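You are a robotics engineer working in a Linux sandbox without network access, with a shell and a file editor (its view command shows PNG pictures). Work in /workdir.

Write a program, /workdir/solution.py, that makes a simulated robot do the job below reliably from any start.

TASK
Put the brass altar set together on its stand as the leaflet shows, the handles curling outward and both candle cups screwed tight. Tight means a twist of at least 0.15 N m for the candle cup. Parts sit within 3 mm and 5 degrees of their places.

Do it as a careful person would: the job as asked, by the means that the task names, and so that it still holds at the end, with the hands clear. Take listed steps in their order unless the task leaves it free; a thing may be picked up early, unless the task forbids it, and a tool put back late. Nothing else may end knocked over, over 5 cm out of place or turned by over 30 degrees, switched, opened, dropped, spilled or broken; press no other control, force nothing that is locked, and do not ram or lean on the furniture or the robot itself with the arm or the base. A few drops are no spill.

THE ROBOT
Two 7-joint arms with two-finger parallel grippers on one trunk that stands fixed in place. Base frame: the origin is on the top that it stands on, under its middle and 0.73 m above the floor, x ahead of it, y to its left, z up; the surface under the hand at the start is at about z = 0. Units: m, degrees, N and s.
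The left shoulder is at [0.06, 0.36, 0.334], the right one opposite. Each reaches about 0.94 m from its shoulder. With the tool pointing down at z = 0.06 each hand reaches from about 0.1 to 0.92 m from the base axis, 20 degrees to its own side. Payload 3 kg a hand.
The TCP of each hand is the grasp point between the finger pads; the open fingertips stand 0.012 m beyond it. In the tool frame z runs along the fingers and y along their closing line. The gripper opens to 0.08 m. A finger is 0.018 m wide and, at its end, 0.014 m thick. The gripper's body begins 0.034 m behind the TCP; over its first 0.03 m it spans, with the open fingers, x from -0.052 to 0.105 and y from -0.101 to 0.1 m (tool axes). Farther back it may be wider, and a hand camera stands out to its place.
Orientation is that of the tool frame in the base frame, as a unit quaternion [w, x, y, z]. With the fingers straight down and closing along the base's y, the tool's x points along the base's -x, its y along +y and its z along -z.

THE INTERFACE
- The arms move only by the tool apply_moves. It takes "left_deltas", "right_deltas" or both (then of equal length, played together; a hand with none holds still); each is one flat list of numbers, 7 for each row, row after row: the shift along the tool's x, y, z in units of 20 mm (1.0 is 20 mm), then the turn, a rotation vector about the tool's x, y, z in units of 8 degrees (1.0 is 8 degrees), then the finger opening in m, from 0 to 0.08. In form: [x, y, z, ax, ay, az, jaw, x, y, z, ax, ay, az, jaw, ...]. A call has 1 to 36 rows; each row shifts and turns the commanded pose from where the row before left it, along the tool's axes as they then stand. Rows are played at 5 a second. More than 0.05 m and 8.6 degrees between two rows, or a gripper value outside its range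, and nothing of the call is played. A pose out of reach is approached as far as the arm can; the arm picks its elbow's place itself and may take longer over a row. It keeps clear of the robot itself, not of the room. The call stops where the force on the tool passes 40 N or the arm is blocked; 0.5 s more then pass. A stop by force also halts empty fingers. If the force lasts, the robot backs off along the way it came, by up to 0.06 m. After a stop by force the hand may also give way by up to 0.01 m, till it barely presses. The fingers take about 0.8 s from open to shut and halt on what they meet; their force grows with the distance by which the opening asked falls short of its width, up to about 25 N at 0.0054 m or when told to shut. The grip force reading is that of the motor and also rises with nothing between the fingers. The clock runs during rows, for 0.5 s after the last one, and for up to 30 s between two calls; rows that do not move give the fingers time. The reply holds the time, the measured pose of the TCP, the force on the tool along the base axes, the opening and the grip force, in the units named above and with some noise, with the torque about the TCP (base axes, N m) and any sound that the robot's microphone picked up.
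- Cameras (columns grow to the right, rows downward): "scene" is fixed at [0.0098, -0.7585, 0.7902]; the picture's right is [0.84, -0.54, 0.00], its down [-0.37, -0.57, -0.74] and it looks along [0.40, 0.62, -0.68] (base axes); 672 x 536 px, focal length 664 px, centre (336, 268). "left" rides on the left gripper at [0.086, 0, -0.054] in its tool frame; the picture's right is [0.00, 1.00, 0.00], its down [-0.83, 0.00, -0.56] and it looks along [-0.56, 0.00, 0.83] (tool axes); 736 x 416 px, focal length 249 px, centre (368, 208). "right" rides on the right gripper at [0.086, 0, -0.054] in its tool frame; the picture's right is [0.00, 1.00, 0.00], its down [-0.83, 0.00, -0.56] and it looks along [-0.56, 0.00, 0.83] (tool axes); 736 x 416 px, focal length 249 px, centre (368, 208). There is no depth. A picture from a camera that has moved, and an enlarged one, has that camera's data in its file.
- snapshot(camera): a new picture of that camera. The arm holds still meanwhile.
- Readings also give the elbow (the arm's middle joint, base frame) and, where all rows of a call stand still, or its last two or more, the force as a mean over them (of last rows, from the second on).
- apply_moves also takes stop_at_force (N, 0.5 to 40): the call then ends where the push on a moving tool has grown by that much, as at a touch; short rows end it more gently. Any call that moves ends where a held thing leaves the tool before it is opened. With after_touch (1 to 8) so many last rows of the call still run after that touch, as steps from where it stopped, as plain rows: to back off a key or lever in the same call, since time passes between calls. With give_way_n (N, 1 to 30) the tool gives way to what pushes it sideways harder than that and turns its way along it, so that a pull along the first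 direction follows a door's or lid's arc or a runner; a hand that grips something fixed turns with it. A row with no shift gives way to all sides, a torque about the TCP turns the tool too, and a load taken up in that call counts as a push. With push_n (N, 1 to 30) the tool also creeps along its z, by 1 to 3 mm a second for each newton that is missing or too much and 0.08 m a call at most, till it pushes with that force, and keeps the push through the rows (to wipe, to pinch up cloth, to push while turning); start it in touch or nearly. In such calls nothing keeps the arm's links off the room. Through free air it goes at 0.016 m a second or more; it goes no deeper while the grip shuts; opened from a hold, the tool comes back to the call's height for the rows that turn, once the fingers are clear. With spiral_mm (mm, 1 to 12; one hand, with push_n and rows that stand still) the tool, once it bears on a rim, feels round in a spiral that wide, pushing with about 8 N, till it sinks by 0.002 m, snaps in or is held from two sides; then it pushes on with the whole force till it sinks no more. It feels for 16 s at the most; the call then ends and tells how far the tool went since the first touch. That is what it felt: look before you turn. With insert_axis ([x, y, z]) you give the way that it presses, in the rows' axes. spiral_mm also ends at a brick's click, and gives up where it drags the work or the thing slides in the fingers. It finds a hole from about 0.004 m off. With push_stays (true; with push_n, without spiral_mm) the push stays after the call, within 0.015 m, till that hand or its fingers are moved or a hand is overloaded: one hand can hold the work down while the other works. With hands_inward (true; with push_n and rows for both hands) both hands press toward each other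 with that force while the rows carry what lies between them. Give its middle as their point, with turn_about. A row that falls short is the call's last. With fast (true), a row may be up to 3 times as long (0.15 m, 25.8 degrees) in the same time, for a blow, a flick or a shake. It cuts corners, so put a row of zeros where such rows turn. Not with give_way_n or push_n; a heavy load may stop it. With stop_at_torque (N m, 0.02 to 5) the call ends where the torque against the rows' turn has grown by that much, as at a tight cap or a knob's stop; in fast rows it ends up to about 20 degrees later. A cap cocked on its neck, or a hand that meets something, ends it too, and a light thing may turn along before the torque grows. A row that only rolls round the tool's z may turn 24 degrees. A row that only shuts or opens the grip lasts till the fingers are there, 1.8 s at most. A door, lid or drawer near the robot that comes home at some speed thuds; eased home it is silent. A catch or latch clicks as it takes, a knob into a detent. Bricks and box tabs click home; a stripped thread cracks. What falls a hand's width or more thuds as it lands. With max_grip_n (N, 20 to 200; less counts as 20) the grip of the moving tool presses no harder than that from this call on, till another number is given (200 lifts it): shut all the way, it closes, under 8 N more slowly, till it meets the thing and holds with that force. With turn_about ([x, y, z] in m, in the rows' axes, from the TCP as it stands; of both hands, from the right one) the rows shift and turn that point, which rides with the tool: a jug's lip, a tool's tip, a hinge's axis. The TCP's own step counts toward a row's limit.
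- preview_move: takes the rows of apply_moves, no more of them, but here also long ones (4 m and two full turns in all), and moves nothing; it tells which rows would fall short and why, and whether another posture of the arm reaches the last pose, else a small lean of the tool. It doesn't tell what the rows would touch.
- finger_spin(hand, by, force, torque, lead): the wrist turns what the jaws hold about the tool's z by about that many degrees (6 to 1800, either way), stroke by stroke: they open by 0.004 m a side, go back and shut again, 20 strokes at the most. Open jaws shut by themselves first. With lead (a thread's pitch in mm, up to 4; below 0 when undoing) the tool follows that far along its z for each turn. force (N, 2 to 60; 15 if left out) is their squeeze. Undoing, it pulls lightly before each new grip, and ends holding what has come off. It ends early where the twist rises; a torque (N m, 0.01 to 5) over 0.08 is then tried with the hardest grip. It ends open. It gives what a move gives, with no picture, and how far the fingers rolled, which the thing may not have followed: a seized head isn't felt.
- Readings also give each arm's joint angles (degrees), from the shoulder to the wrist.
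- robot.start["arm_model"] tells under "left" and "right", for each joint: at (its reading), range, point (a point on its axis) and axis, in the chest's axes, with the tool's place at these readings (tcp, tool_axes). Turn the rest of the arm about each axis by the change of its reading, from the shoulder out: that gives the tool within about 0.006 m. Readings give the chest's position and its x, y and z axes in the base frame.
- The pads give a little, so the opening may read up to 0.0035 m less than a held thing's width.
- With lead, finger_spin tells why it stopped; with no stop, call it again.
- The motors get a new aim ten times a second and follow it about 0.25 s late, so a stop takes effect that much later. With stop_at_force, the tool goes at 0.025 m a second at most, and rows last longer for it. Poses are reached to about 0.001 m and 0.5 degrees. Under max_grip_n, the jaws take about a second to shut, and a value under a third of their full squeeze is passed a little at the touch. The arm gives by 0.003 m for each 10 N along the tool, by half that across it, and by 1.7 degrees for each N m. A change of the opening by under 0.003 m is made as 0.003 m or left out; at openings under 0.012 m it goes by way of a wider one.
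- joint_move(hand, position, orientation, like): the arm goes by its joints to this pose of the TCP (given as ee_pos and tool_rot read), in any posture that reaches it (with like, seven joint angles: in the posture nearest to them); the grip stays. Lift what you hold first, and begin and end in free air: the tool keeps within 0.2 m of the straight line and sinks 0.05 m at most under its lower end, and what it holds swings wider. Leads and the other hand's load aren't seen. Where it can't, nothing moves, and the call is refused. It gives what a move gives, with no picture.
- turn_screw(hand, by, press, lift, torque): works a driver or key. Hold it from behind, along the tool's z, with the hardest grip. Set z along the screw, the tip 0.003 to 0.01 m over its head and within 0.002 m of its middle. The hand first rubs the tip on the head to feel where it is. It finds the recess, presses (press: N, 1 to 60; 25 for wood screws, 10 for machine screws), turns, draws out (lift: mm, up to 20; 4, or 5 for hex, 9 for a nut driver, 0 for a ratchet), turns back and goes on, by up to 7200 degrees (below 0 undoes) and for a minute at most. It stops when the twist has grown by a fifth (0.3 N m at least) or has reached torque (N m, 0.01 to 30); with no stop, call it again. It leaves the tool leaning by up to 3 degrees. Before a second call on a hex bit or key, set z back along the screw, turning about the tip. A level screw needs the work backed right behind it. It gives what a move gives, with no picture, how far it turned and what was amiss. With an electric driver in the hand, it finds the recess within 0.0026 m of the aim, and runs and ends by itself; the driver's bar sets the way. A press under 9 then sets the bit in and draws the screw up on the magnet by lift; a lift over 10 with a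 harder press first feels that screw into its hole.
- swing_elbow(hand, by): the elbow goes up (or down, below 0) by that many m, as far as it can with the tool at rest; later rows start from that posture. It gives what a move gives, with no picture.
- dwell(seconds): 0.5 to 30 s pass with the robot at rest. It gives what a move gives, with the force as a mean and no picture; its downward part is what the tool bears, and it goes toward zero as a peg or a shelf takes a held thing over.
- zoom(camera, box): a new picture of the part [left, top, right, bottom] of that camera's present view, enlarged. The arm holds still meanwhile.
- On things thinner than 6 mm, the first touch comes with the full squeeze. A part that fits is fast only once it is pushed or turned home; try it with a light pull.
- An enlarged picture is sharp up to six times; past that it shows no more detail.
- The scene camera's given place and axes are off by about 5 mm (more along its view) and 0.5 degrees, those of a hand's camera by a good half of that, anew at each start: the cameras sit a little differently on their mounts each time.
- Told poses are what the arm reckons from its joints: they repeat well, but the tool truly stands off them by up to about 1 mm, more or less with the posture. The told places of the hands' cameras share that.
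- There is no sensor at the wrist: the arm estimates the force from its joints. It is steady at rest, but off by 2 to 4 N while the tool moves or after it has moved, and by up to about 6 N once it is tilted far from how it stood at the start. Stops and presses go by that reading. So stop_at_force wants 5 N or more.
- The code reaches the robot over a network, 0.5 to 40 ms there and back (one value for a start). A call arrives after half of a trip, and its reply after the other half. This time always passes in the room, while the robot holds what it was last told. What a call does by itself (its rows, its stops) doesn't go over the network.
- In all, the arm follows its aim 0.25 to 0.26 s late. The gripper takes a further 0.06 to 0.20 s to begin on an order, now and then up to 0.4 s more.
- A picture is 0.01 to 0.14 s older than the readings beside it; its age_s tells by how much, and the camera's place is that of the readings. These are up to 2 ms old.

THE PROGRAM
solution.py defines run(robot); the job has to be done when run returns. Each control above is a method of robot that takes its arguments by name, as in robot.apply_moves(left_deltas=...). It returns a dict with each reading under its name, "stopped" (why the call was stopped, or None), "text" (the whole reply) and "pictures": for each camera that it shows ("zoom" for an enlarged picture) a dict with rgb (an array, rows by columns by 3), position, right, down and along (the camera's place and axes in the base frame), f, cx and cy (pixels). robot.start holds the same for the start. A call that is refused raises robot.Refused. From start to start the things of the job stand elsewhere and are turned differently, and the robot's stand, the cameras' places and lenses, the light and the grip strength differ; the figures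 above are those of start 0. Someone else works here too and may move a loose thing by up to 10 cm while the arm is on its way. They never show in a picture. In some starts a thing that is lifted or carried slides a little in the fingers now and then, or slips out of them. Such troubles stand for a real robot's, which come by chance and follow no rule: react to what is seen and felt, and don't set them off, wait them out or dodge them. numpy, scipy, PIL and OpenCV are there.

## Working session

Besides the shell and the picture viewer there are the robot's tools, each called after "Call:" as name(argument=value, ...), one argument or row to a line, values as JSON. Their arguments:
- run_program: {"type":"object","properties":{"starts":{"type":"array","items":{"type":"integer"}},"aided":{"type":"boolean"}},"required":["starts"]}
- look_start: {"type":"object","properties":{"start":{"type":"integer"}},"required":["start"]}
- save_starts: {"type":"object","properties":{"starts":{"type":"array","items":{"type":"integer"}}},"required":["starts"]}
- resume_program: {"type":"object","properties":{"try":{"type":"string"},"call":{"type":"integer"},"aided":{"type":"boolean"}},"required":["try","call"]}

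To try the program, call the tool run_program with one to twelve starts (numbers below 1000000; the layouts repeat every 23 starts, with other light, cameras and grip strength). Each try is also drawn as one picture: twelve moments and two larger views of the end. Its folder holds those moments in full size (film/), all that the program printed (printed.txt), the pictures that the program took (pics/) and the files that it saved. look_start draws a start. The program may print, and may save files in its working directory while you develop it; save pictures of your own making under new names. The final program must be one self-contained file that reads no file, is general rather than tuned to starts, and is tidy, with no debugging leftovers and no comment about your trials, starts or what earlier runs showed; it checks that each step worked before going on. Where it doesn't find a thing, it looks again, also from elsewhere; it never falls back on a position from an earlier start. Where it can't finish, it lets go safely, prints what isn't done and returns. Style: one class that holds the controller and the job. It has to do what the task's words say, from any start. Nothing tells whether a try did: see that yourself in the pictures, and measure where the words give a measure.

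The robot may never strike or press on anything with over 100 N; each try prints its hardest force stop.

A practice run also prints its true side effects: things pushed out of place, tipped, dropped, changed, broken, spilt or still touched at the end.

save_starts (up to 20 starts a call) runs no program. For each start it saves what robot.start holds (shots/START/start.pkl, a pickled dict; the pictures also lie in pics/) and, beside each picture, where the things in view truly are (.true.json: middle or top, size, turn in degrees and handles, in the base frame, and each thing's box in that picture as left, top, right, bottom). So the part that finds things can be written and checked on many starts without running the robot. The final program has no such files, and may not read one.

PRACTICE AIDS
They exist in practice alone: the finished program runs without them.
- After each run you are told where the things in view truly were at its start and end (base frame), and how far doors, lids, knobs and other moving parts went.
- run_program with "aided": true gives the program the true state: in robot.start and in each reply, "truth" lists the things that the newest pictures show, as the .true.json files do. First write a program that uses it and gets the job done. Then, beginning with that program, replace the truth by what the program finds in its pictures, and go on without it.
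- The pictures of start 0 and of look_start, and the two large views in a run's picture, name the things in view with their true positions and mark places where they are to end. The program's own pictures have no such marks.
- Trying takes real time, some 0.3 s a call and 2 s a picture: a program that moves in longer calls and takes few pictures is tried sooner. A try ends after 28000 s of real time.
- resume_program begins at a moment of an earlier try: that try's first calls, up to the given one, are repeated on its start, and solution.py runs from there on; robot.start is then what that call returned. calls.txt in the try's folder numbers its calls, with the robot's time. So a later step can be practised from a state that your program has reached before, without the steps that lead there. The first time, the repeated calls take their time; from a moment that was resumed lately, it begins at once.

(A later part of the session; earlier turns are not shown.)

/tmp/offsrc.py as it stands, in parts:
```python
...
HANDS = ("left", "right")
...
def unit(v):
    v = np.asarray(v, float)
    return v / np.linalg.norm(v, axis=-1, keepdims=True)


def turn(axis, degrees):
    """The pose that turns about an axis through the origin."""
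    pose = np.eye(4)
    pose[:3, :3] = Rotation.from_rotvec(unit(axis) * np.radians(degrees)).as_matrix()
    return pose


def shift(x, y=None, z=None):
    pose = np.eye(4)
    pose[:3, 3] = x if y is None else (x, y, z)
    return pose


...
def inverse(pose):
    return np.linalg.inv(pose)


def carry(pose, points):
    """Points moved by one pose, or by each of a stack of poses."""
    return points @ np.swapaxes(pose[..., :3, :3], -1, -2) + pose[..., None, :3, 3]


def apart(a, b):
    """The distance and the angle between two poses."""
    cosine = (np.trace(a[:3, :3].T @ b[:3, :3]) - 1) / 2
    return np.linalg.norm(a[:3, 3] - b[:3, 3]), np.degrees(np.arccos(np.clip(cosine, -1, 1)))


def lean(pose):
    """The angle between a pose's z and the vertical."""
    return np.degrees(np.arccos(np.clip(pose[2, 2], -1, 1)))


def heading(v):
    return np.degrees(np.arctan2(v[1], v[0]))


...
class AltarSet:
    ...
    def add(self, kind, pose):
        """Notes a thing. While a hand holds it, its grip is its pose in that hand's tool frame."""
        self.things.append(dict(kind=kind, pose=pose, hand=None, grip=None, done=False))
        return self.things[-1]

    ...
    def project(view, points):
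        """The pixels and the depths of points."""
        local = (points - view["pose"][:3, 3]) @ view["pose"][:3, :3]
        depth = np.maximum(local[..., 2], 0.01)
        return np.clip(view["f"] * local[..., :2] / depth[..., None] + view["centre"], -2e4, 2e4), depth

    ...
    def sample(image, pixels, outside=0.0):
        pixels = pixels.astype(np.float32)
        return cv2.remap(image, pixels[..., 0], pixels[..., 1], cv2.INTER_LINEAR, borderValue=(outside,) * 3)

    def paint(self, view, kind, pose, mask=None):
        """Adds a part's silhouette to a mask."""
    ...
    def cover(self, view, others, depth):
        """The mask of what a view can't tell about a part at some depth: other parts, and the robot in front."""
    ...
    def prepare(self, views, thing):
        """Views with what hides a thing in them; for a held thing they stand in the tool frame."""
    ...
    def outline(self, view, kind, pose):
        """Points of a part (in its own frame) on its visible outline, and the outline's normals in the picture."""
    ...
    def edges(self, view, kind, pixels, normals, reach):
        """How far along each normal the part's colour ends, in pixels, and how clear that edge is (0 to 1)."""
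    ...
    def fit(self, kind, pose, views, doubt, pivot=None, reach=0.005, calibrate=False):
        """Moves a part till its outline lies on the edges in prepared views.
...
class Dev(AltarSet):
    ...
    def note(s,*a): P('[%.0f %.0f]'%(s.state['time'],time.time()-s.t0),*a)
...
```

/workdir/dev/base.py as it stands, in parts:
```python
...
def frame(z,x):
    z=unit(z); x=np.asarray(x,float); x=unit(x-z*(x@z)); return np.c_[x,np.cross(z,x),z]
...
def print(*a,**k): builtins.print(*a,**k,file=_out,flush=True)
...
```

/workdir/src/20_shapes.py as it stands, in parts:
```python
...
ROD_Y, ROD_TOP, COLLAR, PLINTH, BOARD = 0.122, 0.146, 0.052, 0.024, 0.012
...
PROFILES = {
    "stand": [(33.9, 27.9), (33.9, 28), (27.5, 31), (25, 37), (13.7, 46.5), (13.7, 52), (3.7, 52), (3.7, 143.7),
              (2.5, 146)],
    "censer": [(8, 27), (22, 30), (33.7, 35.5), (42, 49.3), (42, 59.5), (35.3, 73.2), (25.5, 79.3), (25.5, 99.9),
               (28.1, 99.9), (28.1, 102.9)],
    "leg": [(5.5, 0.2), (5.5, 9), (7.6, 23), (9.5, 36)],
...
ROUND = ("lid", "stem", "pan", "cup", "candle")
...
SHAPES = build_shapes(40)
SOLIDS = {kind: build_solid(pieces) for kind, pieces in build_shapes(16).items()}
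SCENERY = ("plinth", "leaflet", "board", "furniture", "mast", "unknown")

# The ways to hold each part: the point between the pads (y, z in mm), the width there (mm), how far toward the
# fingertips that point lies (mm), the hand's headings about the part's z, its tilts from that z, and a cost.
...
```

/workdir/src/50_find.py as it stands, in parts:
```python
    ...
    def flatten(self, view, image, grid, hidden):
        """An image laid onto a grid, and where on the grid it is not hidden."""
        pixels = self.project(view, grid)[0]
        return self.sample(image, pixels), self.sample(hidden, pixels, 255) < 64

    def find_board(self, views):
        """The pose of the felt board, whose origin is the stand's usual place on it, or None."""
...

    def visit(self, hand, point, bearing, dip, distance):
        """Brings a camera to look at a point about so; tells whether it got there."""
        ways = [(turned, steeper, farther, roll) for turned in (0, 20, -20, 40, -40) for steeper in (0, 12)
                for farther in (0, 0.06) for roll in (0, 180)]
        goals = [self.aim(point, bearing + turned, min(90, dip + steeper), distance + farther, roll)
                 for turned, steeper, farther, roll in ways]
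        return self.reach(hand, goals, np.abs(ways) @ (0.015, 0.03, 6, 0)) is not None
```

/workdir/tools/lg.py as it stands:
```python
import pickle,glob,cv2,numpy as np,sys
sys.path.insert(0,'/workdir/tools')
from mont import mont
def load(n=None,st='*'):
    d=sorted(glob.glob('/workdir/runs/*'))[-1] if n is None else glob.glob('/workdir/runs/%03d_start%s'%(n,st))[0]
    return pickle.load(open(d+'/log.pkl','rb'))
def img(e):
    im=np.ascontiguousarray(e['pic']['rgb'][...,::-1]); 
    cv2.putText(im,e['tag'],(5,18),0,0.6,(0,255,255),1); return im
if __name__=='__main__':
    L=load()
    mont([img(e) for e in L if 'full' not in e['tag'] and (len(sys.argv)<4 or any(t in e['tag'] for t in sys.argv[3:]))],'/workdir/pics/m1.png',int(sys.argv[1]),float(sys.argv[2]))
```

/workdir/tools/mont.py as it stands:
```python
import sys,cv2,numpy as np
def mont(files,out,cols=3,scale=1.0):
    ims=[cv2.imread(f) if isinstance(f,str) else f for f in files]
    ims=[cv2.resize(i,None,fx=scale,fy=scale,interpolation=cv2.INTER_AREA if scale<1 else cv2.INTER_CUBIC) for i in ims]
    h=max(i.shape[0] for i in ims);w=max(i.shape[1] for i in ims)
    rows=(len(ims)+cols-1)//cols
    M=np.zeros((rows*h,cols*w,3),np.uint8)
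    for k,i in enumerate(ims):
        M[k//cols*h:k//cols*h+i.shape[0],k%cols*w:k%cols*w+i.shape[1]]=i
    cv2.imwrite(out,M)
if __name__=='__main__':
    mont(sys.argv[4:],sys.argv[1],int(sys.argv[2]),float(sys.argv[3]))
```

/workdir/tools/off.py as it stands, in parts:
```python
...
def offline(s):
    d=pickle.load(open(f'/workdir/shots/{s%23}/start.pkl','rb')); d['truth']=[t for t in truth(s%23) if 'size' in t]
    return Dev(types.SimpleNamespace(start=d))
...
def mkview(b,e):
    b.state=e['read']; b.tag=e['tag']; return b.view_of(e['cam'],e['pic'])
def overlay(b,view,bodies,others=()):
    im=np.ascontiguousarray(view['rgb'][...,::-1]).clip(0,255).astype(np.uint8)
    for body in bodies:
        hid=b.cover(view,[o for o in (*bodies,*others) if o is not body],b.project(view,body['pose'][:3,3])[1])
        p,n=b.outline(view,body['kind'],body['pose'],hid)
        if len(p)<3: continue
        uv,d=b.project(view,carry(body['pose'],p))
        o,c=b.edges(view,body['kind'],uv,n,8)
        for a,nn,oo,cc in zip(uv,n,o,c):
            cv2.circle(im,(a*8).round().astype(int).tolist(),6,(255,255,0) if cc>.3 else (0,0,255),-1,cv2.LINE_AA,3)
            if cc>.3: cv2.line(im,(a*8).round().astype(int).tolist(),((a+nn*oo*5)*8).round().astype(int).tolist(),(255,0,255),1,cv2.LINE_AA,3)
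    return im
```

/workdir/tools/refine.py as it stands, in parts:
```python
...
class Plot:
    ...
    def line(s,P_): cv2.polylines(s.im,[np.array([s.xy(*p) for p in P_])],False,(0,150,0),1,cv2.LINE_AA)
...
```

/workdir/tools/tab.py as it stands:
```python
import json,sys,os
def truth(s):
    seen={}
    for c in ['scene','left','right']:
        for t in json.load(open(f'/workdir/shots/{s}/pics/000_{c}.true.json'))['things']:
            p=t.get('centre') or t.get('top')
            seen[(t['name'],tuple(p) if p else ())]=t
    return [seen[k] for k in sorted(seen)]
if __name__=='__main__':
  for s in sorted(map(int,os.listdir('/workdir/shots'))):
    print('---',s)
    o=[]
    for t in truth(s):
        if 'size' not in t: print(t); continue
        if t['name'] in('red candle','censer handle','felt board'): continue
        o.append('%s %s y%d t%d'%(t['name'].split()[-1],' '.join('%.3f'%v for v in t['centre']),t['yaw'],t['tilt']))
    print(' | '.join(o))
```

View /workdir/pics/m1.png

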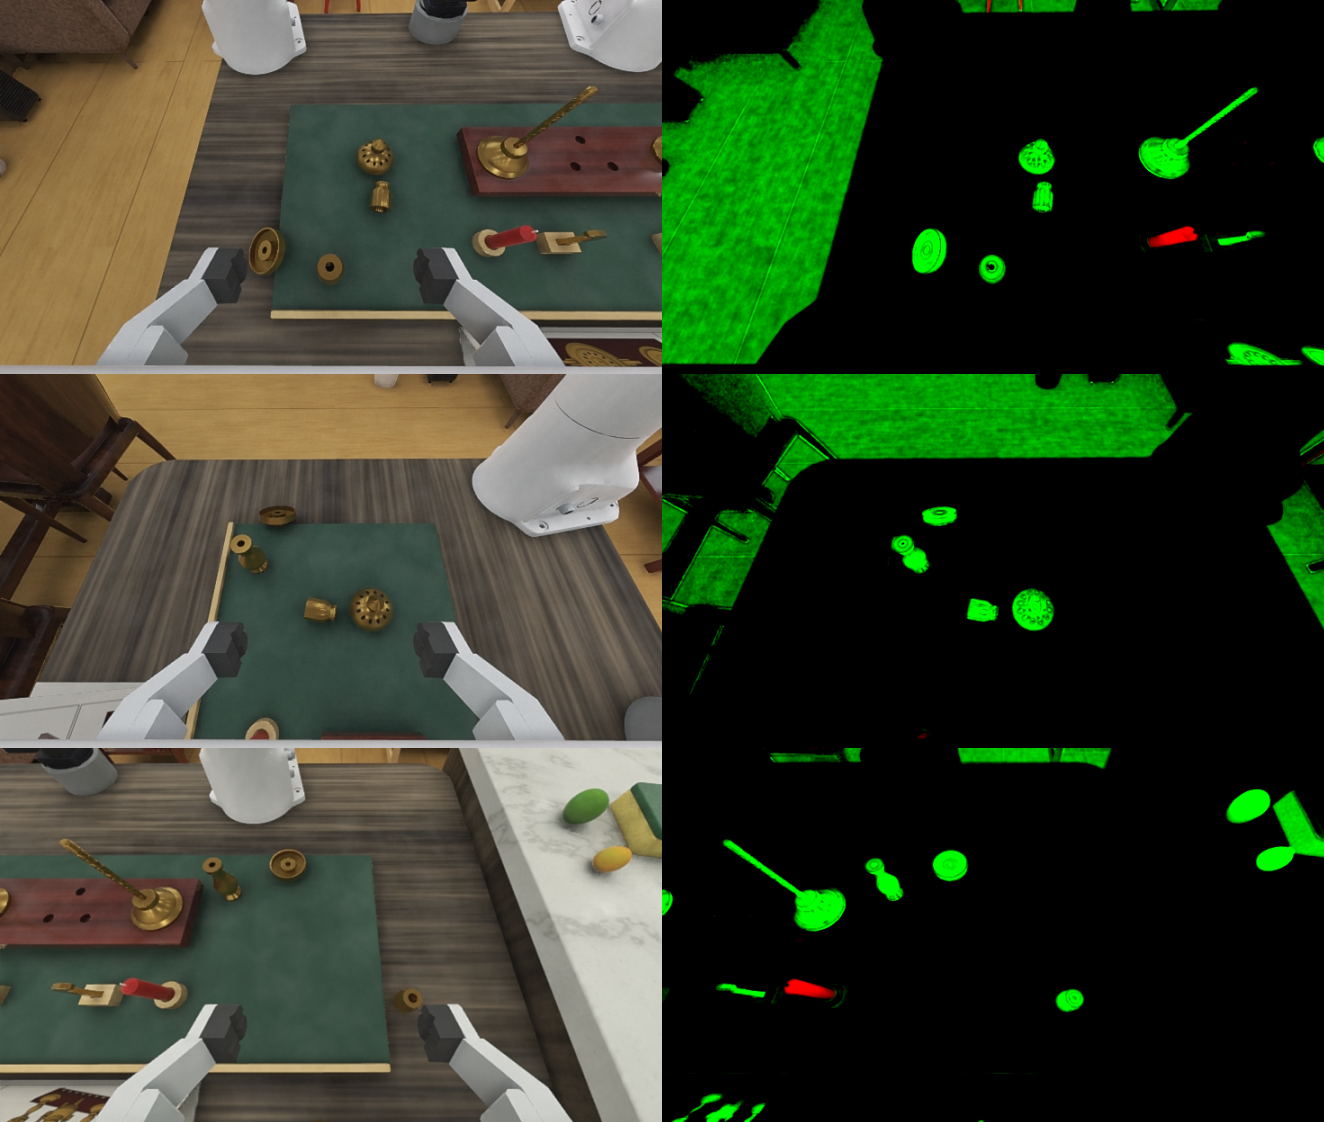

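```bash
cd /workdir && python3 - <<'EOF'
s=open('src/20_shapes.py').read()
s=s.replace('''# The ways to hold each part:''','''PARTS = {"censer": 1, "handle": 2, "lid": 1, "stem": 2, "pan": 2, "cup": 2, "candle": 2}
HOLDERS = {"handle": "block", "candle": "ring", "stand": "plinth"}
TABLE = np.array([(-0.5, -0.58, -BOARD), (0.39, 0.59, -BOARD)])
RESTING_TILTS = {"censer": (0, 81, 109, 180), "lid": (0, 30, 115), "stem": (0, 90, 180), "pan": (0, 20, 160, 180),
                 "cup": (0, 90, 180), "candle": (0, 90), "handle": (0, 90, -90), "stand": (0,)}


def attitudes(kind):
    """The ways in which a part may be turned while it rests."""
    headings = {0: [0], 180: [0]} if kind in ROUND else {0: range(-30, 31, 5)} if kind == "stand" else {}
    return [turn(Z, angle) @ turn(Y, tilt) for tilt in RESTING_TILTS[kind]
            for angle in headings.get(tilt, range(0, 360, 45 if kind == "pan" else 15))]


def lowest(kind, pose):
    return min(carry(pose, piece)[:, 2].min() for piece in SHAPES[kind])


def tidy(kind, pose):
    """The same pose, made exactly upright where it nearly is; a round part's y is made level."""
    tilt, middle = lean(pose), SOLIDS[kind]["middle"]
    tilt = 0 if tilt < 2.5 else 180 if tilt > 177.5 else tilt
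    if kind in ROUND:
        turned = turn(Z, heading(pose[:3, 2]) if 0 < tilt < 180 else 0) @ turn(Y, tilt)
    elif tilt == 0:
        turned = turn(Z, heading(pose[:3, 0]))
    else:
        return pose
    return shift(carry(pose, middle[None])[0]) @ turned @ shift(-middle)


# The ways to hold each part:''')
s=s.replace('''SCENERY = ("plinth", "leaflet", "board", "furniture", "mast", "unknown")

''','''SCENERY = ("plinth", "leaflet", "board", "furniture", "mast", "unknown")
''')
open('src/20_shapes.py','w').write(s)
s=open('src/50_find.py').read()
s=s.replace('''    def visit(self''','''    def find_leaflet(self, views):
        """The pose of the leaflet that leans behind the board, from the bright edges of its face."""
        lean_back = self.board @ shift(0.208, 0, -BOARD) @ turn(Y, -60)
        face = self.grid((0.15, 0, 0), (0.08, 0.36), 0.002)
        steps = np.zeros(len(face))
        for view in views:
            light, seen = self.flatten(view, np.log(view["rgb"][..., 2] + 20), carry(lean_back, face),
                                       self.cover(view, [], 1.0))
            step = ndimage.correlate1d(np.where(seen, light, np.nan), [-1, -1, -1, 0, 1, 1, 1], axis=0)
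            steps += np.nan_to_num(step).sum(1)
        width = round(0.42 / 0.002)
        offset = face[(steps[:-width] - steps[width:]).argmax(), 0, 1] + 0.21
        return self.board @ shift(0.305, offset, -BOARD)

    @staticmethod
    def colour(view, kind):
        """How much each pixel looks like a part of this kind, from 0 to 1."""
        return np.clip((view["red" if kind == "candle" else "yellow"] - 0.35) / 0.25, 0, 1)

    def blind(self, view):
        """The mask of where a view can't show a loose part: off the table, at known things and behind the robot."""
        mask = self.cover(view, self.things, 1.0)
        for thing in self.things:
            if thing["kind"] == "leaflet":
                self.paint(view, "leaflet", thing["pose"] @ shift(0.008, 0, -0.008), mask)
        camera = inverse(self.board) @ view["pose"]
        rows, columns = np.indices(mask.shape)
        rays = np.dstack([columns - view["centre"][0], rows - view["centre"][1], np.full(mask.shape, view["f"])])
        rays = rays @ camera[:3, :3].T
        ground = camera[:2, 3] + rays[..., :2] * (camera[2, 3] + BOARD) / np.maximum(-rays[..., 2:], 1e-6)
        mask[((ground < TABLE[0, :2]) | (ground > TABLE[1, :2])).any(2)] = 255
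        return cv2.dilate(mask, np.ones((5, 5), np.uint8))

    def spots(self, views, kinds):
        """Points on the table at which the views agree on the colour of these kinds, the largest patch first."""
        level = self.grid((0.08, 0, 0), (0.31, 0.59), 0.003)
        grid = carry(self.board, np.array([level + z * Z for z in (-0.008, 0.003, 0.015, 0.03, 0.045)]))
        votes = np.zeros((2, *grid.shape[:3]))
        for view in views:
            tint = cv2.dilate(np.max([self.colour(view, kind) for kind in kinds], 0), np.ones((3, 3), np.uint8))
            tint, seen = self.flatten(view, tint, grid.reshape(-1, *level.shape[1:]), view["blind"])
            votes += np.reshape([tint * seen, seen], votes.shape)
        filled = (votes[0] > 0.75 * votes[1]) & (votes[1] > 1.5)
        labels, count = ndimage.label(filled.any(0), np.ones((3, 3)))
        patches = sorted((grid[filled & (labels == i + 1)] for i in range(count)), key=len, reverse=True)
        return [patch.mean(0) for patch in patches if len(patch) > 12]

    def best_views(self, views, point, most=5):
        """The sharpest views of a point that look at it from different sides."""
        rated = []
        for view in views:
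            pixels, depth = self.project(view, self.grid(point, (0.02, 0.02), 0.01))
            clear = (self.sample(view["blind"], pixels, 255) < 64).mean()
            if clear > 0.5:
                rated.append((depth.mean() / view["f"] / clear, unit(view["pose"][:3, 3] - point), view))
        chosen = []
        for _, side, view in sorted(rated, key=lambda entry: entry[0]):
            if side[2] > 0.4 and all(side @ other < 0.965 for other, _ in chosen):
                chosen.append((side, view))
        return [view for _, view in chosen[:most]]

    def guesses(self, kind, turns, point, views, reach=0.035):
        """For each way to turn a part: how well its silhouette suits the views near a point, and at which pose."""
        step, solid = 0.0015, SOLIDS[kind]
        half = round((1.3 * np.linalg.norm(solid["half"]) + 0.012) / step)
        span = round(reach / step)
        levels = {}
        found = []
        for turned in turns:
            centred = turned @ shift(-solid["middle"])
            height = round(BOARD - lowest(kind, centred), 3)
            centre = np.r_[point[:2], height]
            if height not in levels:
                grid = self.grid(centre, [(half + span) * step] * 2, step)
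                flats = [self.flatten(view, self.colour(view, kind), grid, view["blind"]) for view in views]
                levels[height] = [((2 * tint - 1) * seen).astype(np.float32) for tint, seen in flats]
            scores = np.zeros((3, 2 * span + 1, 2 * span + 1))
            for view, flat in zip(views, levels[height]):
                eye = view["pose"][:3, 3] - centre
                shadow = np.zeros((2 * half + 1,) * 2, np.uint8)
                for piece in SHAPES[kind]:
                    corners = carry(centred, piece[::2] if len(piece) > 8 else piece)
                    cast = eye[:2] + (corners[:, :2] - eye[:2]) * eye[2] / np.maximum(eye[2] - corners[:, 2:], 0.02)
                    cv2.fillConvexPoly(shadow, cv2.convexHull((8 * (cast / step + half)).astype(np.int32)), 1, shift=3)
                band = shadow - 0.9 * cv2.GaussianBlur(shadow.astype(np.float32), (0, 0), 0.004 / step)
                score = cv2.matchTemplate(flat, band / np.abs(band).sum(), cv2.TM_CCORR)
                for i, drop in enumerate((0, BOARD, -PLINTH)):
                    scores[i] += ndimage.shift(score, -eye[1::-1] * drop / eye[2] / step, order=0)
            i, row, column = np.unravel_index(scores.argmax(), scores.shape)
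            place = centre + (step * (column - span), step * (row - span), (0, -BOARD, PLINTH)[i])
            found.append((scores.max() / len(views), kind, shift(place) @ centred))
        return sorted(found, key=lambda guess: -guess[0])

    def identify(self, kinds, point, views):
        """The match, the kind and the pose of the part that best explains what the views show at a point."""
        guesses = []
        for kind in kinds:
            found = self.guesses(kind, attitudes(kind), point, views)
            if kind == "censer" and found[0][0] > 0.3:
                turned = shift(-found[0][2][:3, 3]) @ found[0][2]
                found = self.guesses(kind, [turned @ turn(Z, roll) for roll in range(0, 360, 10)], point, views)
            guesses += found[:4]
        best = (0.0, None, None)
        top = max(guess[0] for guess in guesses)
        for score, kind, pose in sorted(guesses, key=lambda guess: -guess[0])[:6]:
            if score > 0.7 * top:
                thing = dict(kind=kind, pose=pose, hand=None)
                found = self.fit(kind, pose, self.prepare(views, thing), (0.004, 0.004, 0.004, 15, 15, 15), reach=0.004)
                self.note("   ", kind, "%.2f %.2f" % (score, found["match"]), found["count"], "%.0f" % lean(pose),
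                          "%.0f" % lean(found["pose"]), apart(pose, found["pose"]))
                if found["match"] > best[0]:
                    best = (found["match"], kind, tidy(kind, found["pose"]))
        return best

    def visit(self''')
open('src/50_find.py','w').write(s)
EOF
cat > /tmp/t14.py <<'EOF'
exec(open('/workdir/tools/off.py').read())
run_,s=int(sys.argv[1]),int(sys.argv[2])
b=offline(s); L=load(run_,s); t=time.time()
V=[dict(mkview(b,e),tag=e['tag']) for e in L]
b.board=b.find_board([v for v in V if v['tag']=='high'])
b.add('leaflet',b.find_leaflet([v for v in V if v['tag']!='stand'])); print('leaflet',b.things[-1]['pose'][:3,3],time.time()-t)
for v in V: v['blind']=b.blind(v)
W=[v for v in V if v['tag']!='stand']
m,k,p=b.identify(['stand'],b.board[:3,3],b.best_views([v for v in W if v['tag']=='mid'],b.board[:3,3])); print(m,p[:3,3],time.time()-t)
st=b.add('stand',p)
for h in HANDS:
    f=b.fit('stand',st['pose'],b.prepare([v for v in V if v['tag']=='stand' and v['hand']==h],st),[.01]*3+[.3,.3,3],reach=.005,calibrate=True)
    b.mount[h]=b.mount[h]@f['mount']; st['pose']=f['pose']; print(h,f['match'],f['pose'][:3,3])
for v in W: v['pose']=v['tool']@b.mount[v['hand']]; v['blind']=b.blind(v)
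for kinds in (['candle'],[k for k in PARTS if k!='candle']):
    S=b.spots(W,kinds); print(np.array(S),time.time()-t)
    for pt in S:
        U=b.best_views(W,pt); 
        if not U: print('no views',pt); continue
        m,k,p=b.identify(kinds,pt,U)
        if k is None: continue
        th=dict(kind=k,pose=p)
        tr=min((np.linalg.norm(np.array(x['centre'])-b.middle(th)),x['name'],x['tilt']) for x in b.truth if 'centre' in x)
        print('==>',k,'%.2f'%m,len(U),b.middle(th),'lean %.0f'%lean(p),'low %.4f'%lowest(k,p),tr,'%.0f'%(time.time()-t))
EOF
python3 /tmp/t14.py 21 21 | cut -c1-170
```

```text
[115 0] board (0.3710000216960907, 0.14699998497962952) (0.8579999804496765, 0.3100000023841858) 90.0
leaflet [0.6415 0.145  0.    ] 0.2949976921081543
[115 1]     stand 0.31 0.26 1087 0 1 (np.float64(0.002721098343159225), np.float64(1.0948512483643669))
0.2575896964121435 [ 0.335   0.1448 -0.0137] 0.9836063385009766
left 0.2818411097099622 [ 0.3351  0.1452 -0.0041]
right 0.9132117191818684 [0.3354 0.145  0.0114]
[[ 0.4506  0.3055  0.0486]
 [ 0.4502 -0.0147  0.049 ]] 1.8350896835327148
[115 2]     candle 0.32 0.52 336 0 0 (np.float64(0.0010219567269393072), np.float64(0.546651646113486))
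==> candle 0.52 5 [0.4502 0.3049 0.0735] lean 0 low 0.0360 (np.float64(0.023523917415556077), 'red candle', 0) 2
[115 2]     candle 0.33 0.50 343 0 0 (np.float64(0.0006177216652417891), np.float64(1.3533251602324787))
==> candle 0.50 5 [ 0.45   -0.015   0.0736] lean 0 low 0.0361 (np.float64(0.023646866745712862), 'red candle', 0) 2
[[ 0.6433  0.5272  0.0296]
 [ 0.2492  0.4408  0.0212]
 [ 0.3267 -0.1511  0.0218]
 [ 0.5751  0.0391  0.0337]
 [ 0.4838 -0.2166  0.0298]
 [ 0.4608 -0.2965  0.0171]
 [ 0.2942  0.3538  0.0315]
 [ 0.4564  0.6037  0.0167]
 [ 0.57    0.1119  0.0401]
 [ 0.3921 -0.1483  0.0239]
 [ 0.5749 -0.0291  0.0392]
 [ 0.5856  0.2789  0.0219]
 [ 0.5698  0.2477  0.0399]
 [ 0.6045 -0.0185  0.0073]
 [ 0.6025  0.0747  0.0083]
 [ 0.4507  0.0705  0.0396]
 [ 0.4511  0.2194  0.0416]
 [ 0.5621  0.2145  0.0298]] 2.466374635696411
[115 4]     pan 0.47 0.14 192 20 20 (np.float64(0.0009308530127259327), np.float64(1.4449651851517566))
[115 4]     pan 0.46 0.20 189 160 160 (np.float64(0.001254264044009811), np.float64(1.5145497066595415))
[115 4]     pan 0.46 0.13 194 160 161 (np.float64(0.0010126494439105264), np.float64(1.1939598670975191))
[115 4]     pan 0.46 0.18 185 20 19 (np.float64(0.0006679000092921771), np.float64(2.662750848933259))
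[115 4]     lid 0.45 0.27 219 115 115 (np.float64(0.00545361234823138), np.float64(5.615241857223195))
[115 4]     lid 0.45 0.19 209 115 116 (np.float64(0.0021665921821622555), np.float64(2.050066238340094))
==> lid 0.27 4 [0.6387 0.5142 0.0302] lean 115 low 0.0119 (np.float64(0.01636979067965159), 'brass censer', 109) 4
[115 6]     lid 0.59 0.63 374 0 3 (np.float64(0.0009063564672580313), np.float64(3.1432089710825197))
[115 6]     pan 0.54 0.55 333 160 164 (np.float64(0.002147560215845273), np.float64(4.294737306941664))
[115 6]     pan 0.53 0.59 337 0 2 (np.float64(0.0020839734477208793), np.float64(2.4237084599312677))
[115 6]     pan 0.53 0.50 337 160 163 (np.float64(0.0030557966059321447), np.float64(3.3009306082778482))
[115 6]     pan 0.53 0.51 343 160 164 (np.float64(0.0030020292946054765), np.float64(5.407607556139256))
[115 6]     lid 0.47 0.32 384 30 24 (np.float64(0.0024352307978269426), np.float64(6.5563239137147775))
==> lid 0.63 5 [0.2492 0.4373 0.0407] lean 3 low 0.0123 (np.float64(0.019793708977472905), 'drip pan', 0) 6
[115 8]     lid 0.41 0.56 344 0 2 (np.float64(0.0022633742737163324), np.float64(2.048923442905251))
[115 8]     cup 0.38 0.19 227 90 89 (np.float64(0.001887905225297551), np.float64(0.8694940227446523))
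[115 8]     cup 0.38 0.22 222 90 90 (np.float64(0.0007785524028757223), np.float64(1.0833847003267563))
[115 8]     cup 0.38 0.20 223 90 89 (np.float64(0.001934689235134645), np.float64(0.8349359122938057))
[115 8]     cup 0.38 0.17 225 90 90 (np.float64(0.001286958884207463), np.float64(1.9529204432873493))
[115 8]     lid 0.36 0.40 340 30 23 (np.float64(0.0030635484094106973), np.float64(7.834638324468312))
==> lid 0.56 5 [ 0.3269 -0.1513  0.0385] lean 0 low 0.0110 (np.float64(0.002191438532624286), 'censer lid', 0) 8
[115 9]     cup 0.30 0.28 165 90 89 (np.float64(0.0009407534255131105), np.float64(2.562830264587641))
[115 9]     cup 0.30 0.20 171 180 175 (np.float64(0.0023131793157561975), np.float64(4.92463599012684))
[115 9]     cup 0.29 0.27 166 90 89 (np.float64(0.0004766185915342432), np.float64(1.1003138397916017))
[115 9]     cup 0.29 0.30 168 90 90 (np.float64(0.0007127033628930958), np.float64(0.8505479094763161))
[115 10]     handle 0.21 0.16 245 90 95 (np.float64(0.004977647318532637), np.float64(9.218122898639104))
==> cup 0.30 3 [0.568  0.0383 0.0503] lean 90 low 0.0360 (np.float64(0.12060293412902497), 'censer handle', 0) 10
[115 11]     cup 0.50 0.45 218 0 1 (np.float64(0.001092838290767983), np.float64(1.4900072976194176))
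[115 12]     cup 0.48 0.46 220 180 175 (np.float64(0.0026817258562050195), np.float64(5.009826841710619))
[115 12]     stem 0.38 0.72 326 0 1 (np.float64(0.00081525627832951), np.float64(1.533881023972805))
==> stem 0.72 5 [ 0.4828 -0.2155  0.0449] lean 0 low 0.0119 (np.float64(0.000931151802594438), 'candlestick stem', 0) 12
[115 14]     cup 0.39 0.25 208 90 90 (np.float64(0.0013635173998122903), np.float64(3.614725926191698))
[115 14]     cup 0.38 0.26 208 90 87 (np.float64(0.001826848056781499), np.float64(3.3096916667984586))
[115 14]     cup 0.38 0.12 213 90 88 (np.float64(0.0008301167232319941), np.float64(1.6520465003242792))
[115 14]     cup 0.38 0.21 208 90 92 (np.float64(0.0016740841435494336), np.float64(1.6252013925634239))
==> cup 0.26 5 [ 0.4542 -0.2894  0.0268] lean 87 low 0.0124 (np.float64(0.011516612598498328), 'drip pan', 35) 14
[115 16]     cup 0.50 0.45 242 0 6 (np.float64(0.0015933578560444349), np.float64(5.856533714081879))
[115 16]     cup 0.49 0.44 236 180 178 (np.float64(0.003430074424167202), np.float64(2.0190435417577492))
[115 16]     stem 0.43 0.76 333 0 1 (np.float64(0.0019646869904738394), np.float64(0.9974324815871426))
==> stem 0.76 5 [0.2939 0.3523 0.045 ] lean 0 low 0.0120 (np.float64(0.0007459826035637876), 'candlestick stem', 0) 16
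[115 18]     cup 0.31 0.79 196 180 180 (np.float64(0.003328013366039911), np.float64(0.9383792886022733))
[115 18]     cup 0.29 0.39 193 90 89 (np.float64(0.0013777979512464766), np.float64(0.7466068122185805))
[115 18]     cup 0.28 0.33 192 90 88 (np.float64(0.002659215387510938), np.float64(1.810957612943216))
[115 18]     cup 0.27 0.45 200 0 7 (np.float64(0.004827283907770739), np.float64(6.635412383463022))
[115 18]     handle 0.26 0.22 291 0 6 (np.float64(0.005202998875696684), np.float64(6.396571318650321))
[115 18]     handle 0.25 0.17 294 0 9 (np.float64(0.006101251217367188), np.float64(9.696910445426957))
==> cup 0.79 5 [0.4563 0.6038 0.0178] lean 180 low -0.0003 (np.float64(0.0008986119995378587), 'candle cup', 180) 18
[115 19]     cup 0.36 0.32 112 90 87 (np.float64(0.0017365087550821896), np.float64(3.4262127039548878))
[115 19]     cup 0.35 0.27 112 90 91 (np.float64(0.0017680095559380483), np.float64(2.1378640755585234))
[115 19]     cup 0.35 0.37 111 90 91 (np.float64(0.0010217393101578072), np.float64(1.5269145948183116))
[115 19]     cup 0.34 0.32 114 180 179 (np.float64(0.0005606500426118132), np.float64(0.8622647839801699))
==> cup 0.37 2 [0.5644 0.114  0.0499] lean 91 low 0.0353 (np.float64(0.11652701104276612), 'altar set leaflet', 0) 19
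[115 21]     cup 0.42 0.51 236 90 90 (np.float64(0.0021870247107665885), np.float64(1.7517521613923985))
[115 21]     cup 0.38 0.48 240 90 85 (np.float64(0.003023628303795748), np.float64(7.2362058364347615))
[115 21]     cup 0.37 0.34 241 90 93 (np.float64(0.0027792124020466265), np.float64(3.207501222431051))
[115 21]     cup 0.36 0.32 237 90 90 (np.float64(0.0022107695568044585), np.float64(2.8424782435532947))
==> cup 0.51 5 [ 0.3893 -0.1498  0.0249] lean 90 low 0.0106 (np.float64(0.003081257944027493), 'candle cup', 90) 21
[115 22]     cup 0.24 0.21 111 90 88 (np.float64(0.0022782255829856333), np.float64(4.522030462725239))
[115 22]     cup 0.24 0.28 98 90 91 (np.float64(0.0011309037139165985), np.float64(4.411247284153247))
[115 22]     cup 0.23 0.33 104 90 90 (np.float64(0.0022812711140606443), np.float64(1.6400296422497609))
[115 22]     cup 0.22 0.18 114 90 89 (np.float64(0.0022649295007232547), np.float64(5.7133509382394125))
[115 22]     handle 0.20 0.16 155 90 88 (np.float64(0.0017322783389185723), np.float64(2.614560623949585))
[115 22]     handle 0.20 0.24 158 90 90 (np.float64(0.0012641221844010304), np.float64(2.0964536797858493))
==> cup 0.33 2 [ 0.5646 -0.0193  0.0488] lean 90 low 0.0344 (np.float64(0.11470426831836698), 'red candle', 0) 22
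[115 23]     handle 0.15 0.23 149 90 93 (np.float64(0.002825543341679525), np.float64(4.925937775042458))
[115 23]     handle 0.15 0.22 167 0 2 (np.float64(0.0008675004746338566), np.float64(3.44391480538652))
[115 23]     handle 0.14 0.27 148 0 1 (np.float64(0.0012035196507626886), np.float64(3.1201073121955187))
[115 23]     handle 0.14 0.19 158 90 93 (np.float64(0.0020820769894997603), np.float64(2.6181303898600166))
[115 23]     cup 0.12 0.25 104 90 90 (np.float64(0.0012108913762532852), np.float64(2.8007969253339833))
[115 23]     cup 0.12 0.24 107 90 88 (np.float64(0.00058263073139137), np.float64(2.3515824272318304))
==> handle 0.27 2 [0.564  0.2763 0.0464] lean 0 low 0.0117 (np.float64(0.11759426041602201), 'red candle', 0) 23
[115 24]     handle 0.14 0.19 194 0 5 (np.float64(0.004628228940906489), np.float64(7.138863246638212))
[115 24]     handle 0.13 0.27 181 0 3 (np.float64(0.001994934924479987), np.float64(3.459663837767179))
[115 24]     handle 0.12 0.26 215 90 90 (np.float64(0.001879076725684051), np.float64(1.680326573313902))
[115 24]     handle 0.11 0.26 190 90 89 (np.float64(0.002313991152797424), np.float64(1.8880401128204078))
[115 24]     cup 0.10 0.32 126 90 92 (np.float64(0.0025023411484111757), np.float64(5.084852273589429))
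==> cup 0.32 3 [0.5818 0.2428 0.0266] lean 92 low 0.0117 (np.float64(0.134717471809103), 'censer handle', 0) 24
[115 25]     handle 0.23 0.26 157 90 86 (np.float64(0.003262342720366866), np.float64(6.554928175727772))
[115 25]     handle 0.22 0.17 154 90 88 (np.float64(0.0010650610714269442), np.float64(2.2592856787566853))
[115 25]     handle 0.22 0.20 156 90 89 (np.float64(0.0009552689362559845), np.float64(1.2471602618426583))
[115 25]     cup 0.22 0.17 109 90 87 (np.float64(0.0021350517895242114), np.float64(2.7420237880117453))
[115 25]     handle 0.22 0.23 152 90 91 (np.float64(0.0028223917440339556), np.float64(5.987521300389471))
[115 25]     cup 0.20 0.21 111 90 88 (np.float64(0.0012178244409196209), np.float64(2.3945196120391694))
==> handle 0.26 2 [0.5907 0.0124 0.0146] lean 86 low 0.0092 (np.float64(0.14763869847220343), 'red candle', 0) 25
[115 26]     cup 0.32 0.20 107 90 90 (np.float64(0.0005206850990645603), np.float64(3.7936078868599834))
[115 26]     cup 0.29 0.18 110 90 91 (np.float64(0.0015547591434892105), np.float64(1.109953333682807))
[115 26]     cup 0.29 0.20 112 90 90 (np.float64(0.0010199388587373002), np.float64(2.636601760684218))
[115 26]     cup 0.28 0.23 112 0 3 (np.float64(0.001730302656755126), np.float64(2.6877989590837332))
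[115 26]     pan 0.25 0.30 149 20 15 (np.float64(0.0028081578271407673), np.float64(8.901870565486211))
[115 26]     pan 0.24 0.36 143 160 162 (np.float64(0.0025349009382621044), np.float64(12.150554325723201))
==> pan 0.36 2 [0.5841 0.0428 0.0309] lean 162 low 0.0136 (np.float64(0.13677533062337857), 'censer handle', 0) 26
[115 28]     handle 0.37 0.66 359 0 0 (np.float64(0.002533373318208352), np.float64(0.7852025663775632))
[115 28]     handle 0.33 0.64 356 0 1 (np.float64(0.0030493953499505858), np.float64(12.248561580553648))
[115 28]     handle 0.31 0.62 359 0 1 (np.float64(0.0026412063029776587), np.float64(13.645506470204738))
==> handle 0.66 5 [0.4499 0.0623 0.0493] lean 0 low 0.0145 (np.float64(0.0007990417608141126), 'censer handle', 0) 28
[115 30]     handle 0.34 0.66 359 0 0 (np.float64(0.0023086733952802684), np.float64(1.306654369283232))
[115 30]     handle 0.29 0.65 360 0 1 (np.float64(0.0026119192483999745), np.float64(15.577050247234489))
[115 30]     handle 0.26 0.65 354 0 0 (np.float64(0.0024730763504249523), np.float64(13.124931916129125))
==> handle 0.66 5 [0.4503 0.228  0.0492] lean 0 low 0.0144 (np.float64(0.00204951539255304), 'censer handle', 0) 30
[115 32]     cup 0.10 0.22 107 90 94 (np.float64(0.001962314097923444), np.float64(4.489048813983162))
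[115 32]     handle 0.09 0.14 207 90 87 (np.float64(0.003046555363440029), np.float64(5.3883211461087726))
[115 32]     handle 0.08 0.12 217 90 90 (np.float64(0.0007470837724514669), np.float64(1.3394821863015347))
[115 32]     handle 0.08 0.14 233 90 94 (np.float64(0.0020016347146271803), np.float64(3.9926759536507035))
[115 32]     handle 0.08 0.17 184 90 89 (np.float64(0.0015168265876014245), np.float64(1.6860025618989718))
[115 32]     cup 0.08 0.21 106 90 87 (np.float64(0.0024817695441024562), np.float64(5.128005849808061))
==> cup 0.22 3 [0.5845 0.2473 0.0266] lean 94 low 0.0112 (np.float64(0.13802388318748385), 'censer handle', 0) 32
```

```bash
cd /workdir && python3 - <<'EOF'
s=open('src/50_find.py').read()
a=s.index("    def blind(self"); b=s.index("    def spots(self")
s=s[:a]+'''    @staticmethod
    def hits(view, frame, low, high):
        """The mask of the pixels that look at a rectangle in the x-y plane of a frame."""
        camera = inverse(frame) @ view["pose"]
        rows, columns = np.indices(view["red"].shape, np.float32)
        rays = np.dstack([columns - view["centre"][0], rows - view["centre"][1], np.full_like(rows, view["f"])])
        rays = rays @ camera[:3, :3].T
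        reach = -camera[2, 3] / (rays[..., 2:] + 1e-9)
        points = camera[:2, 3] + rays[..., :2] * reach
        return ((points > low) & (points < high) & (reach > 0)).all(2)

    def blind(self, view):
        """The mask of where a view can't show a loose part: off the table, at known things and behind the robot."""
        mask = self.cover(view, self.things, 1.0)
        mask[~self.hits(view, self.board @ shift(0, 0, -BOARD), *TABLE)] = 255
        mask[self.hits(view, self.leaflet["pose"] @ FACE, (0, -0.21), (0.31, 0.21))] = 255
        return cv2.dilate(mask, np.ones((5, 5), np.uint8))

'''+s[b:]
s=s.replace("lean_back = self.board @ shift(0.208, 0, -BOARD) @ turn(Y, -60)","usual = self.board @ shift(0.305, 0, -BOARD)").replace("carry(lean_back, face)","carry(usual @ FACE, face)").replace("return self.board @ shift(0.305, offset, -BOARD)","return usual @ shift(0, offset, 0)")
s=s.replace("height = round(BOARD - lowest(kind, centred), 3)","""height = round(BOARD - lowest(kind, centred) + (PROFILES[kind][0][1] / 1000 if kind == "stand" else 0), 3)""")
s=s.replace('''                self.note("   ", kind, "%.2f %.2f" % (score, found["match"]), found["count"], "%.0f" % lean(pose),
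                          "%.0f" % lean(found["pose"]), apart(pose, found["pose"]))
''','''                self.tried.append("%s%.0f %.2f/%.2f" % (kind, lean(found["pose"]), score, found["match"]))
''').replace("        best = (0.0, None, None)\n","        best = (0.0, None, None)\n        self.tried = []\n")
open('src/50_find.py','w').write(s)
s=open('src/20_shapes.py').read()
s=s.replace("TABLE = np.array([(-0.5, -0.58, -BOARD), (0.39, 0.59, -BOARD)])","TABLE = ((-0.5, -0.58), (0.39, 0.59))\nFACE = shift(-0.097, 0, 0) @ turn(Y, -60)")
open('src/20_shapes.py','w').write(s)
s=open('/tmp/t14.py').read()
s=s.replace("b.add('leaflet',b.find","b.leaflet=b.add('leaflet',b.find").replace("print(np.array(S),time.time()-t)","print(len(S),time.time()-t)")
s=s.replace("'low %.4f'%lowest(k,p),tr,'%.0f'%(time.time()-t))","'low %.4f'%lowest(k,p),'T %.4f %s %d'%tr,'%.0f'%(time.time()-t),'|',*b.tried[:4])").replace("x['name'],x['tilt'])","x['name'].split()[-1],x['tilt'])").replace("b.middle(th),'lean","b.middle(th).round(3),'lean")
open('/tmp/t14.py','w').write(s)
EOF
python3 /tmp/t14.py 21 21 | cut -c1-190
```

```text
[115 0] board (0.3710000216960907, 0.14699998497962952) (0.8579999804496765, 0.3100000023841858) 90.0
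leaflet [0.6415 0.145  0.    ] 0.43358874320983887
0.7840336134453781 [0.3355 0.145  0.009 ] 2.1218438148498535
left 0.9037122969837587 [0.335  0.1451 0.0118]
right 0.9131637168141593 [0.3354 0.145  0.0115]
2 3.6623477935791016
==> candle 0.52 5 [0.45  0.305 0.073] lean 0 low 0.0358 T 0.0233 candle 0 4 | candle0 0.32/0.52
==> candle 0.73 5 [ 0.45  -0.015  0.049] lean 0 low 0.0116 T 0.0009 candle 0 4 | candle0 0.33/0.73
10 4.43606972694397
==> lid 0.20 4 [0.632 0.517 0.03 ] lean 119 low 0.0134 T 0.0127 censer 109 6 | pan22 0.47/0.16 pan4 0.46/0.16 pan161 0.46/0.11 pan160 0.46/0.14
==> lid 0.63 5 [0.249 0.437 0.041] lean 3 low 0.0126 T 0.0202 pan 0 9 | lid3 0.59/0.63 pan164 0.55/0.55 pan2 0.55/0.60 pan165 0.54/0.49
==> lid 0.59 5 [ 0.327 -0.15   0.04 ] lean 0 low 0.0122 T 0.0007 lid 0 11 | lid2 0.42/0.59 cup90 0.36/0.15 cup87 0.36/0.16 pan166 0.36/0.36
==> stem 0.72 5 [ 0.483 -0.215  0.044] lean 0 low 0.0113 T 0.0013 stem 0 13 | cup1 0.50/0.43 cup177 0.49/0.42 stem1 0.38/0.72
==> cup 0.28 5 [ 0.454 -0.287  0.027] lean 90 low 0.0128 T 0.0127 pan 35 15 | cup90 0.39/0.28 cup88 0.39/0.25 cup92 0.38/0.20 cup89 0.38/0.19
==> stem 0.77 5 [0.294 0.353 0.045] lean 0 low 0.0120 T 0.0005 stem 0 17 | cup5 0.50/0.45 cup179 0.49/0.46 stem1 0.43/0.77
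==> cup 0.80 5 [0.456 0.604 0.017] lean 180 low -0.0007 T 0.0010 cup 180 19 | cup179 0.30/0.80 cup90 0.29/0.39 cup91 0.28/0.30 cup88 0.27/0.37
==> cup 0.54 5 [ 0.39  -0.146  0.026] lean 89 low 0.0119 T 0.0011 cup 90 21 | cup89 0.42/0.54 cup86 0.38/0.48 cup90 0.36/0.35 cup92 0.36/0.32
==> handle 0.68 5 [0.45  0.062 0.049] lean 0 low 0.0143 T 0.0006 handle 0 23 | handle0 0.37/0.68 handle1 0.34/0.68 handle0 0.31/0.67
==> handle 0.62 5 [0.45  0.228 0.048] lean 0 low 0.0137 T 0.0022 handle 0 25 | handle1 0.34/0.62 handle1 0.30/0.62 handle1 0.27/0.62
```

```bash
cd /workdir && python3 - <<'EOF'
s=open('tools/off.py').read()
s=s[:s.index("def overlay")]+'''def overlay(b,view,th,size=0.06,px=240):
    uv,d=b.project(view,b.middle(th)); k=px/(2*size*view['f']/d)
    M=np.array([[k,0,px/2-k*uv[0]],[0,k,px/2-k*uv[1]]])
    im=np.ascontiguousarray(view['rgb'][...,::-1]).clip(0,255).astype(np.uint8)
    if 'blind' in view: im[view['blind']>0]//=2
    im=cv2.warpAffine(im,M,(px,px),flags=cv2.INTER_CUBIC)
    v=b.prepare([view],th)[0]; p,n=b.outline(v,th['kind'],th['pose'])
    if len(p)<3: return im
    uv,d=b.project(v,carry(th['pose'],p)); o,c=b.edges(v,th['kind'],uv,n,3)
    for a,nn,oo,cc in zip(uv,n,o,c):
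        f=lambda q:((M[:,:2]@q+M[:,2])*8).round().astype(int).tolist()
        cv2.circle(im,f(a),8,(255,255,0) if cc>.3 else (0,0,255),-1,cv2.LINE_AA,3)
        if cc>.3: cv2.line(im,f(a),f(a+nn*oo),(255,0,255),1,cv2.LINE_AA,3)
    return im
'''
open('tools/off.py','w').write(s)
s=open('/tmp/t14.py').read()
s=s.replace("        th=dict(kind=k,pose=p)\n","        th=dict(kind=k,pose=p,hand=None); I+=[overlay(b,v,th) for v in (U*5)[:5]]\n").replace("t=time.time()\n","t=time.time(); I=[]\n",1)+"mont(I[:35],'/workdir/pics/m1.png',10,.65)\n"
open('/tmp/t14.py','w').write(s)
EOF
python3 /tmp/t14.py 21 21 >/dev/null
```

```text
(no output)
```

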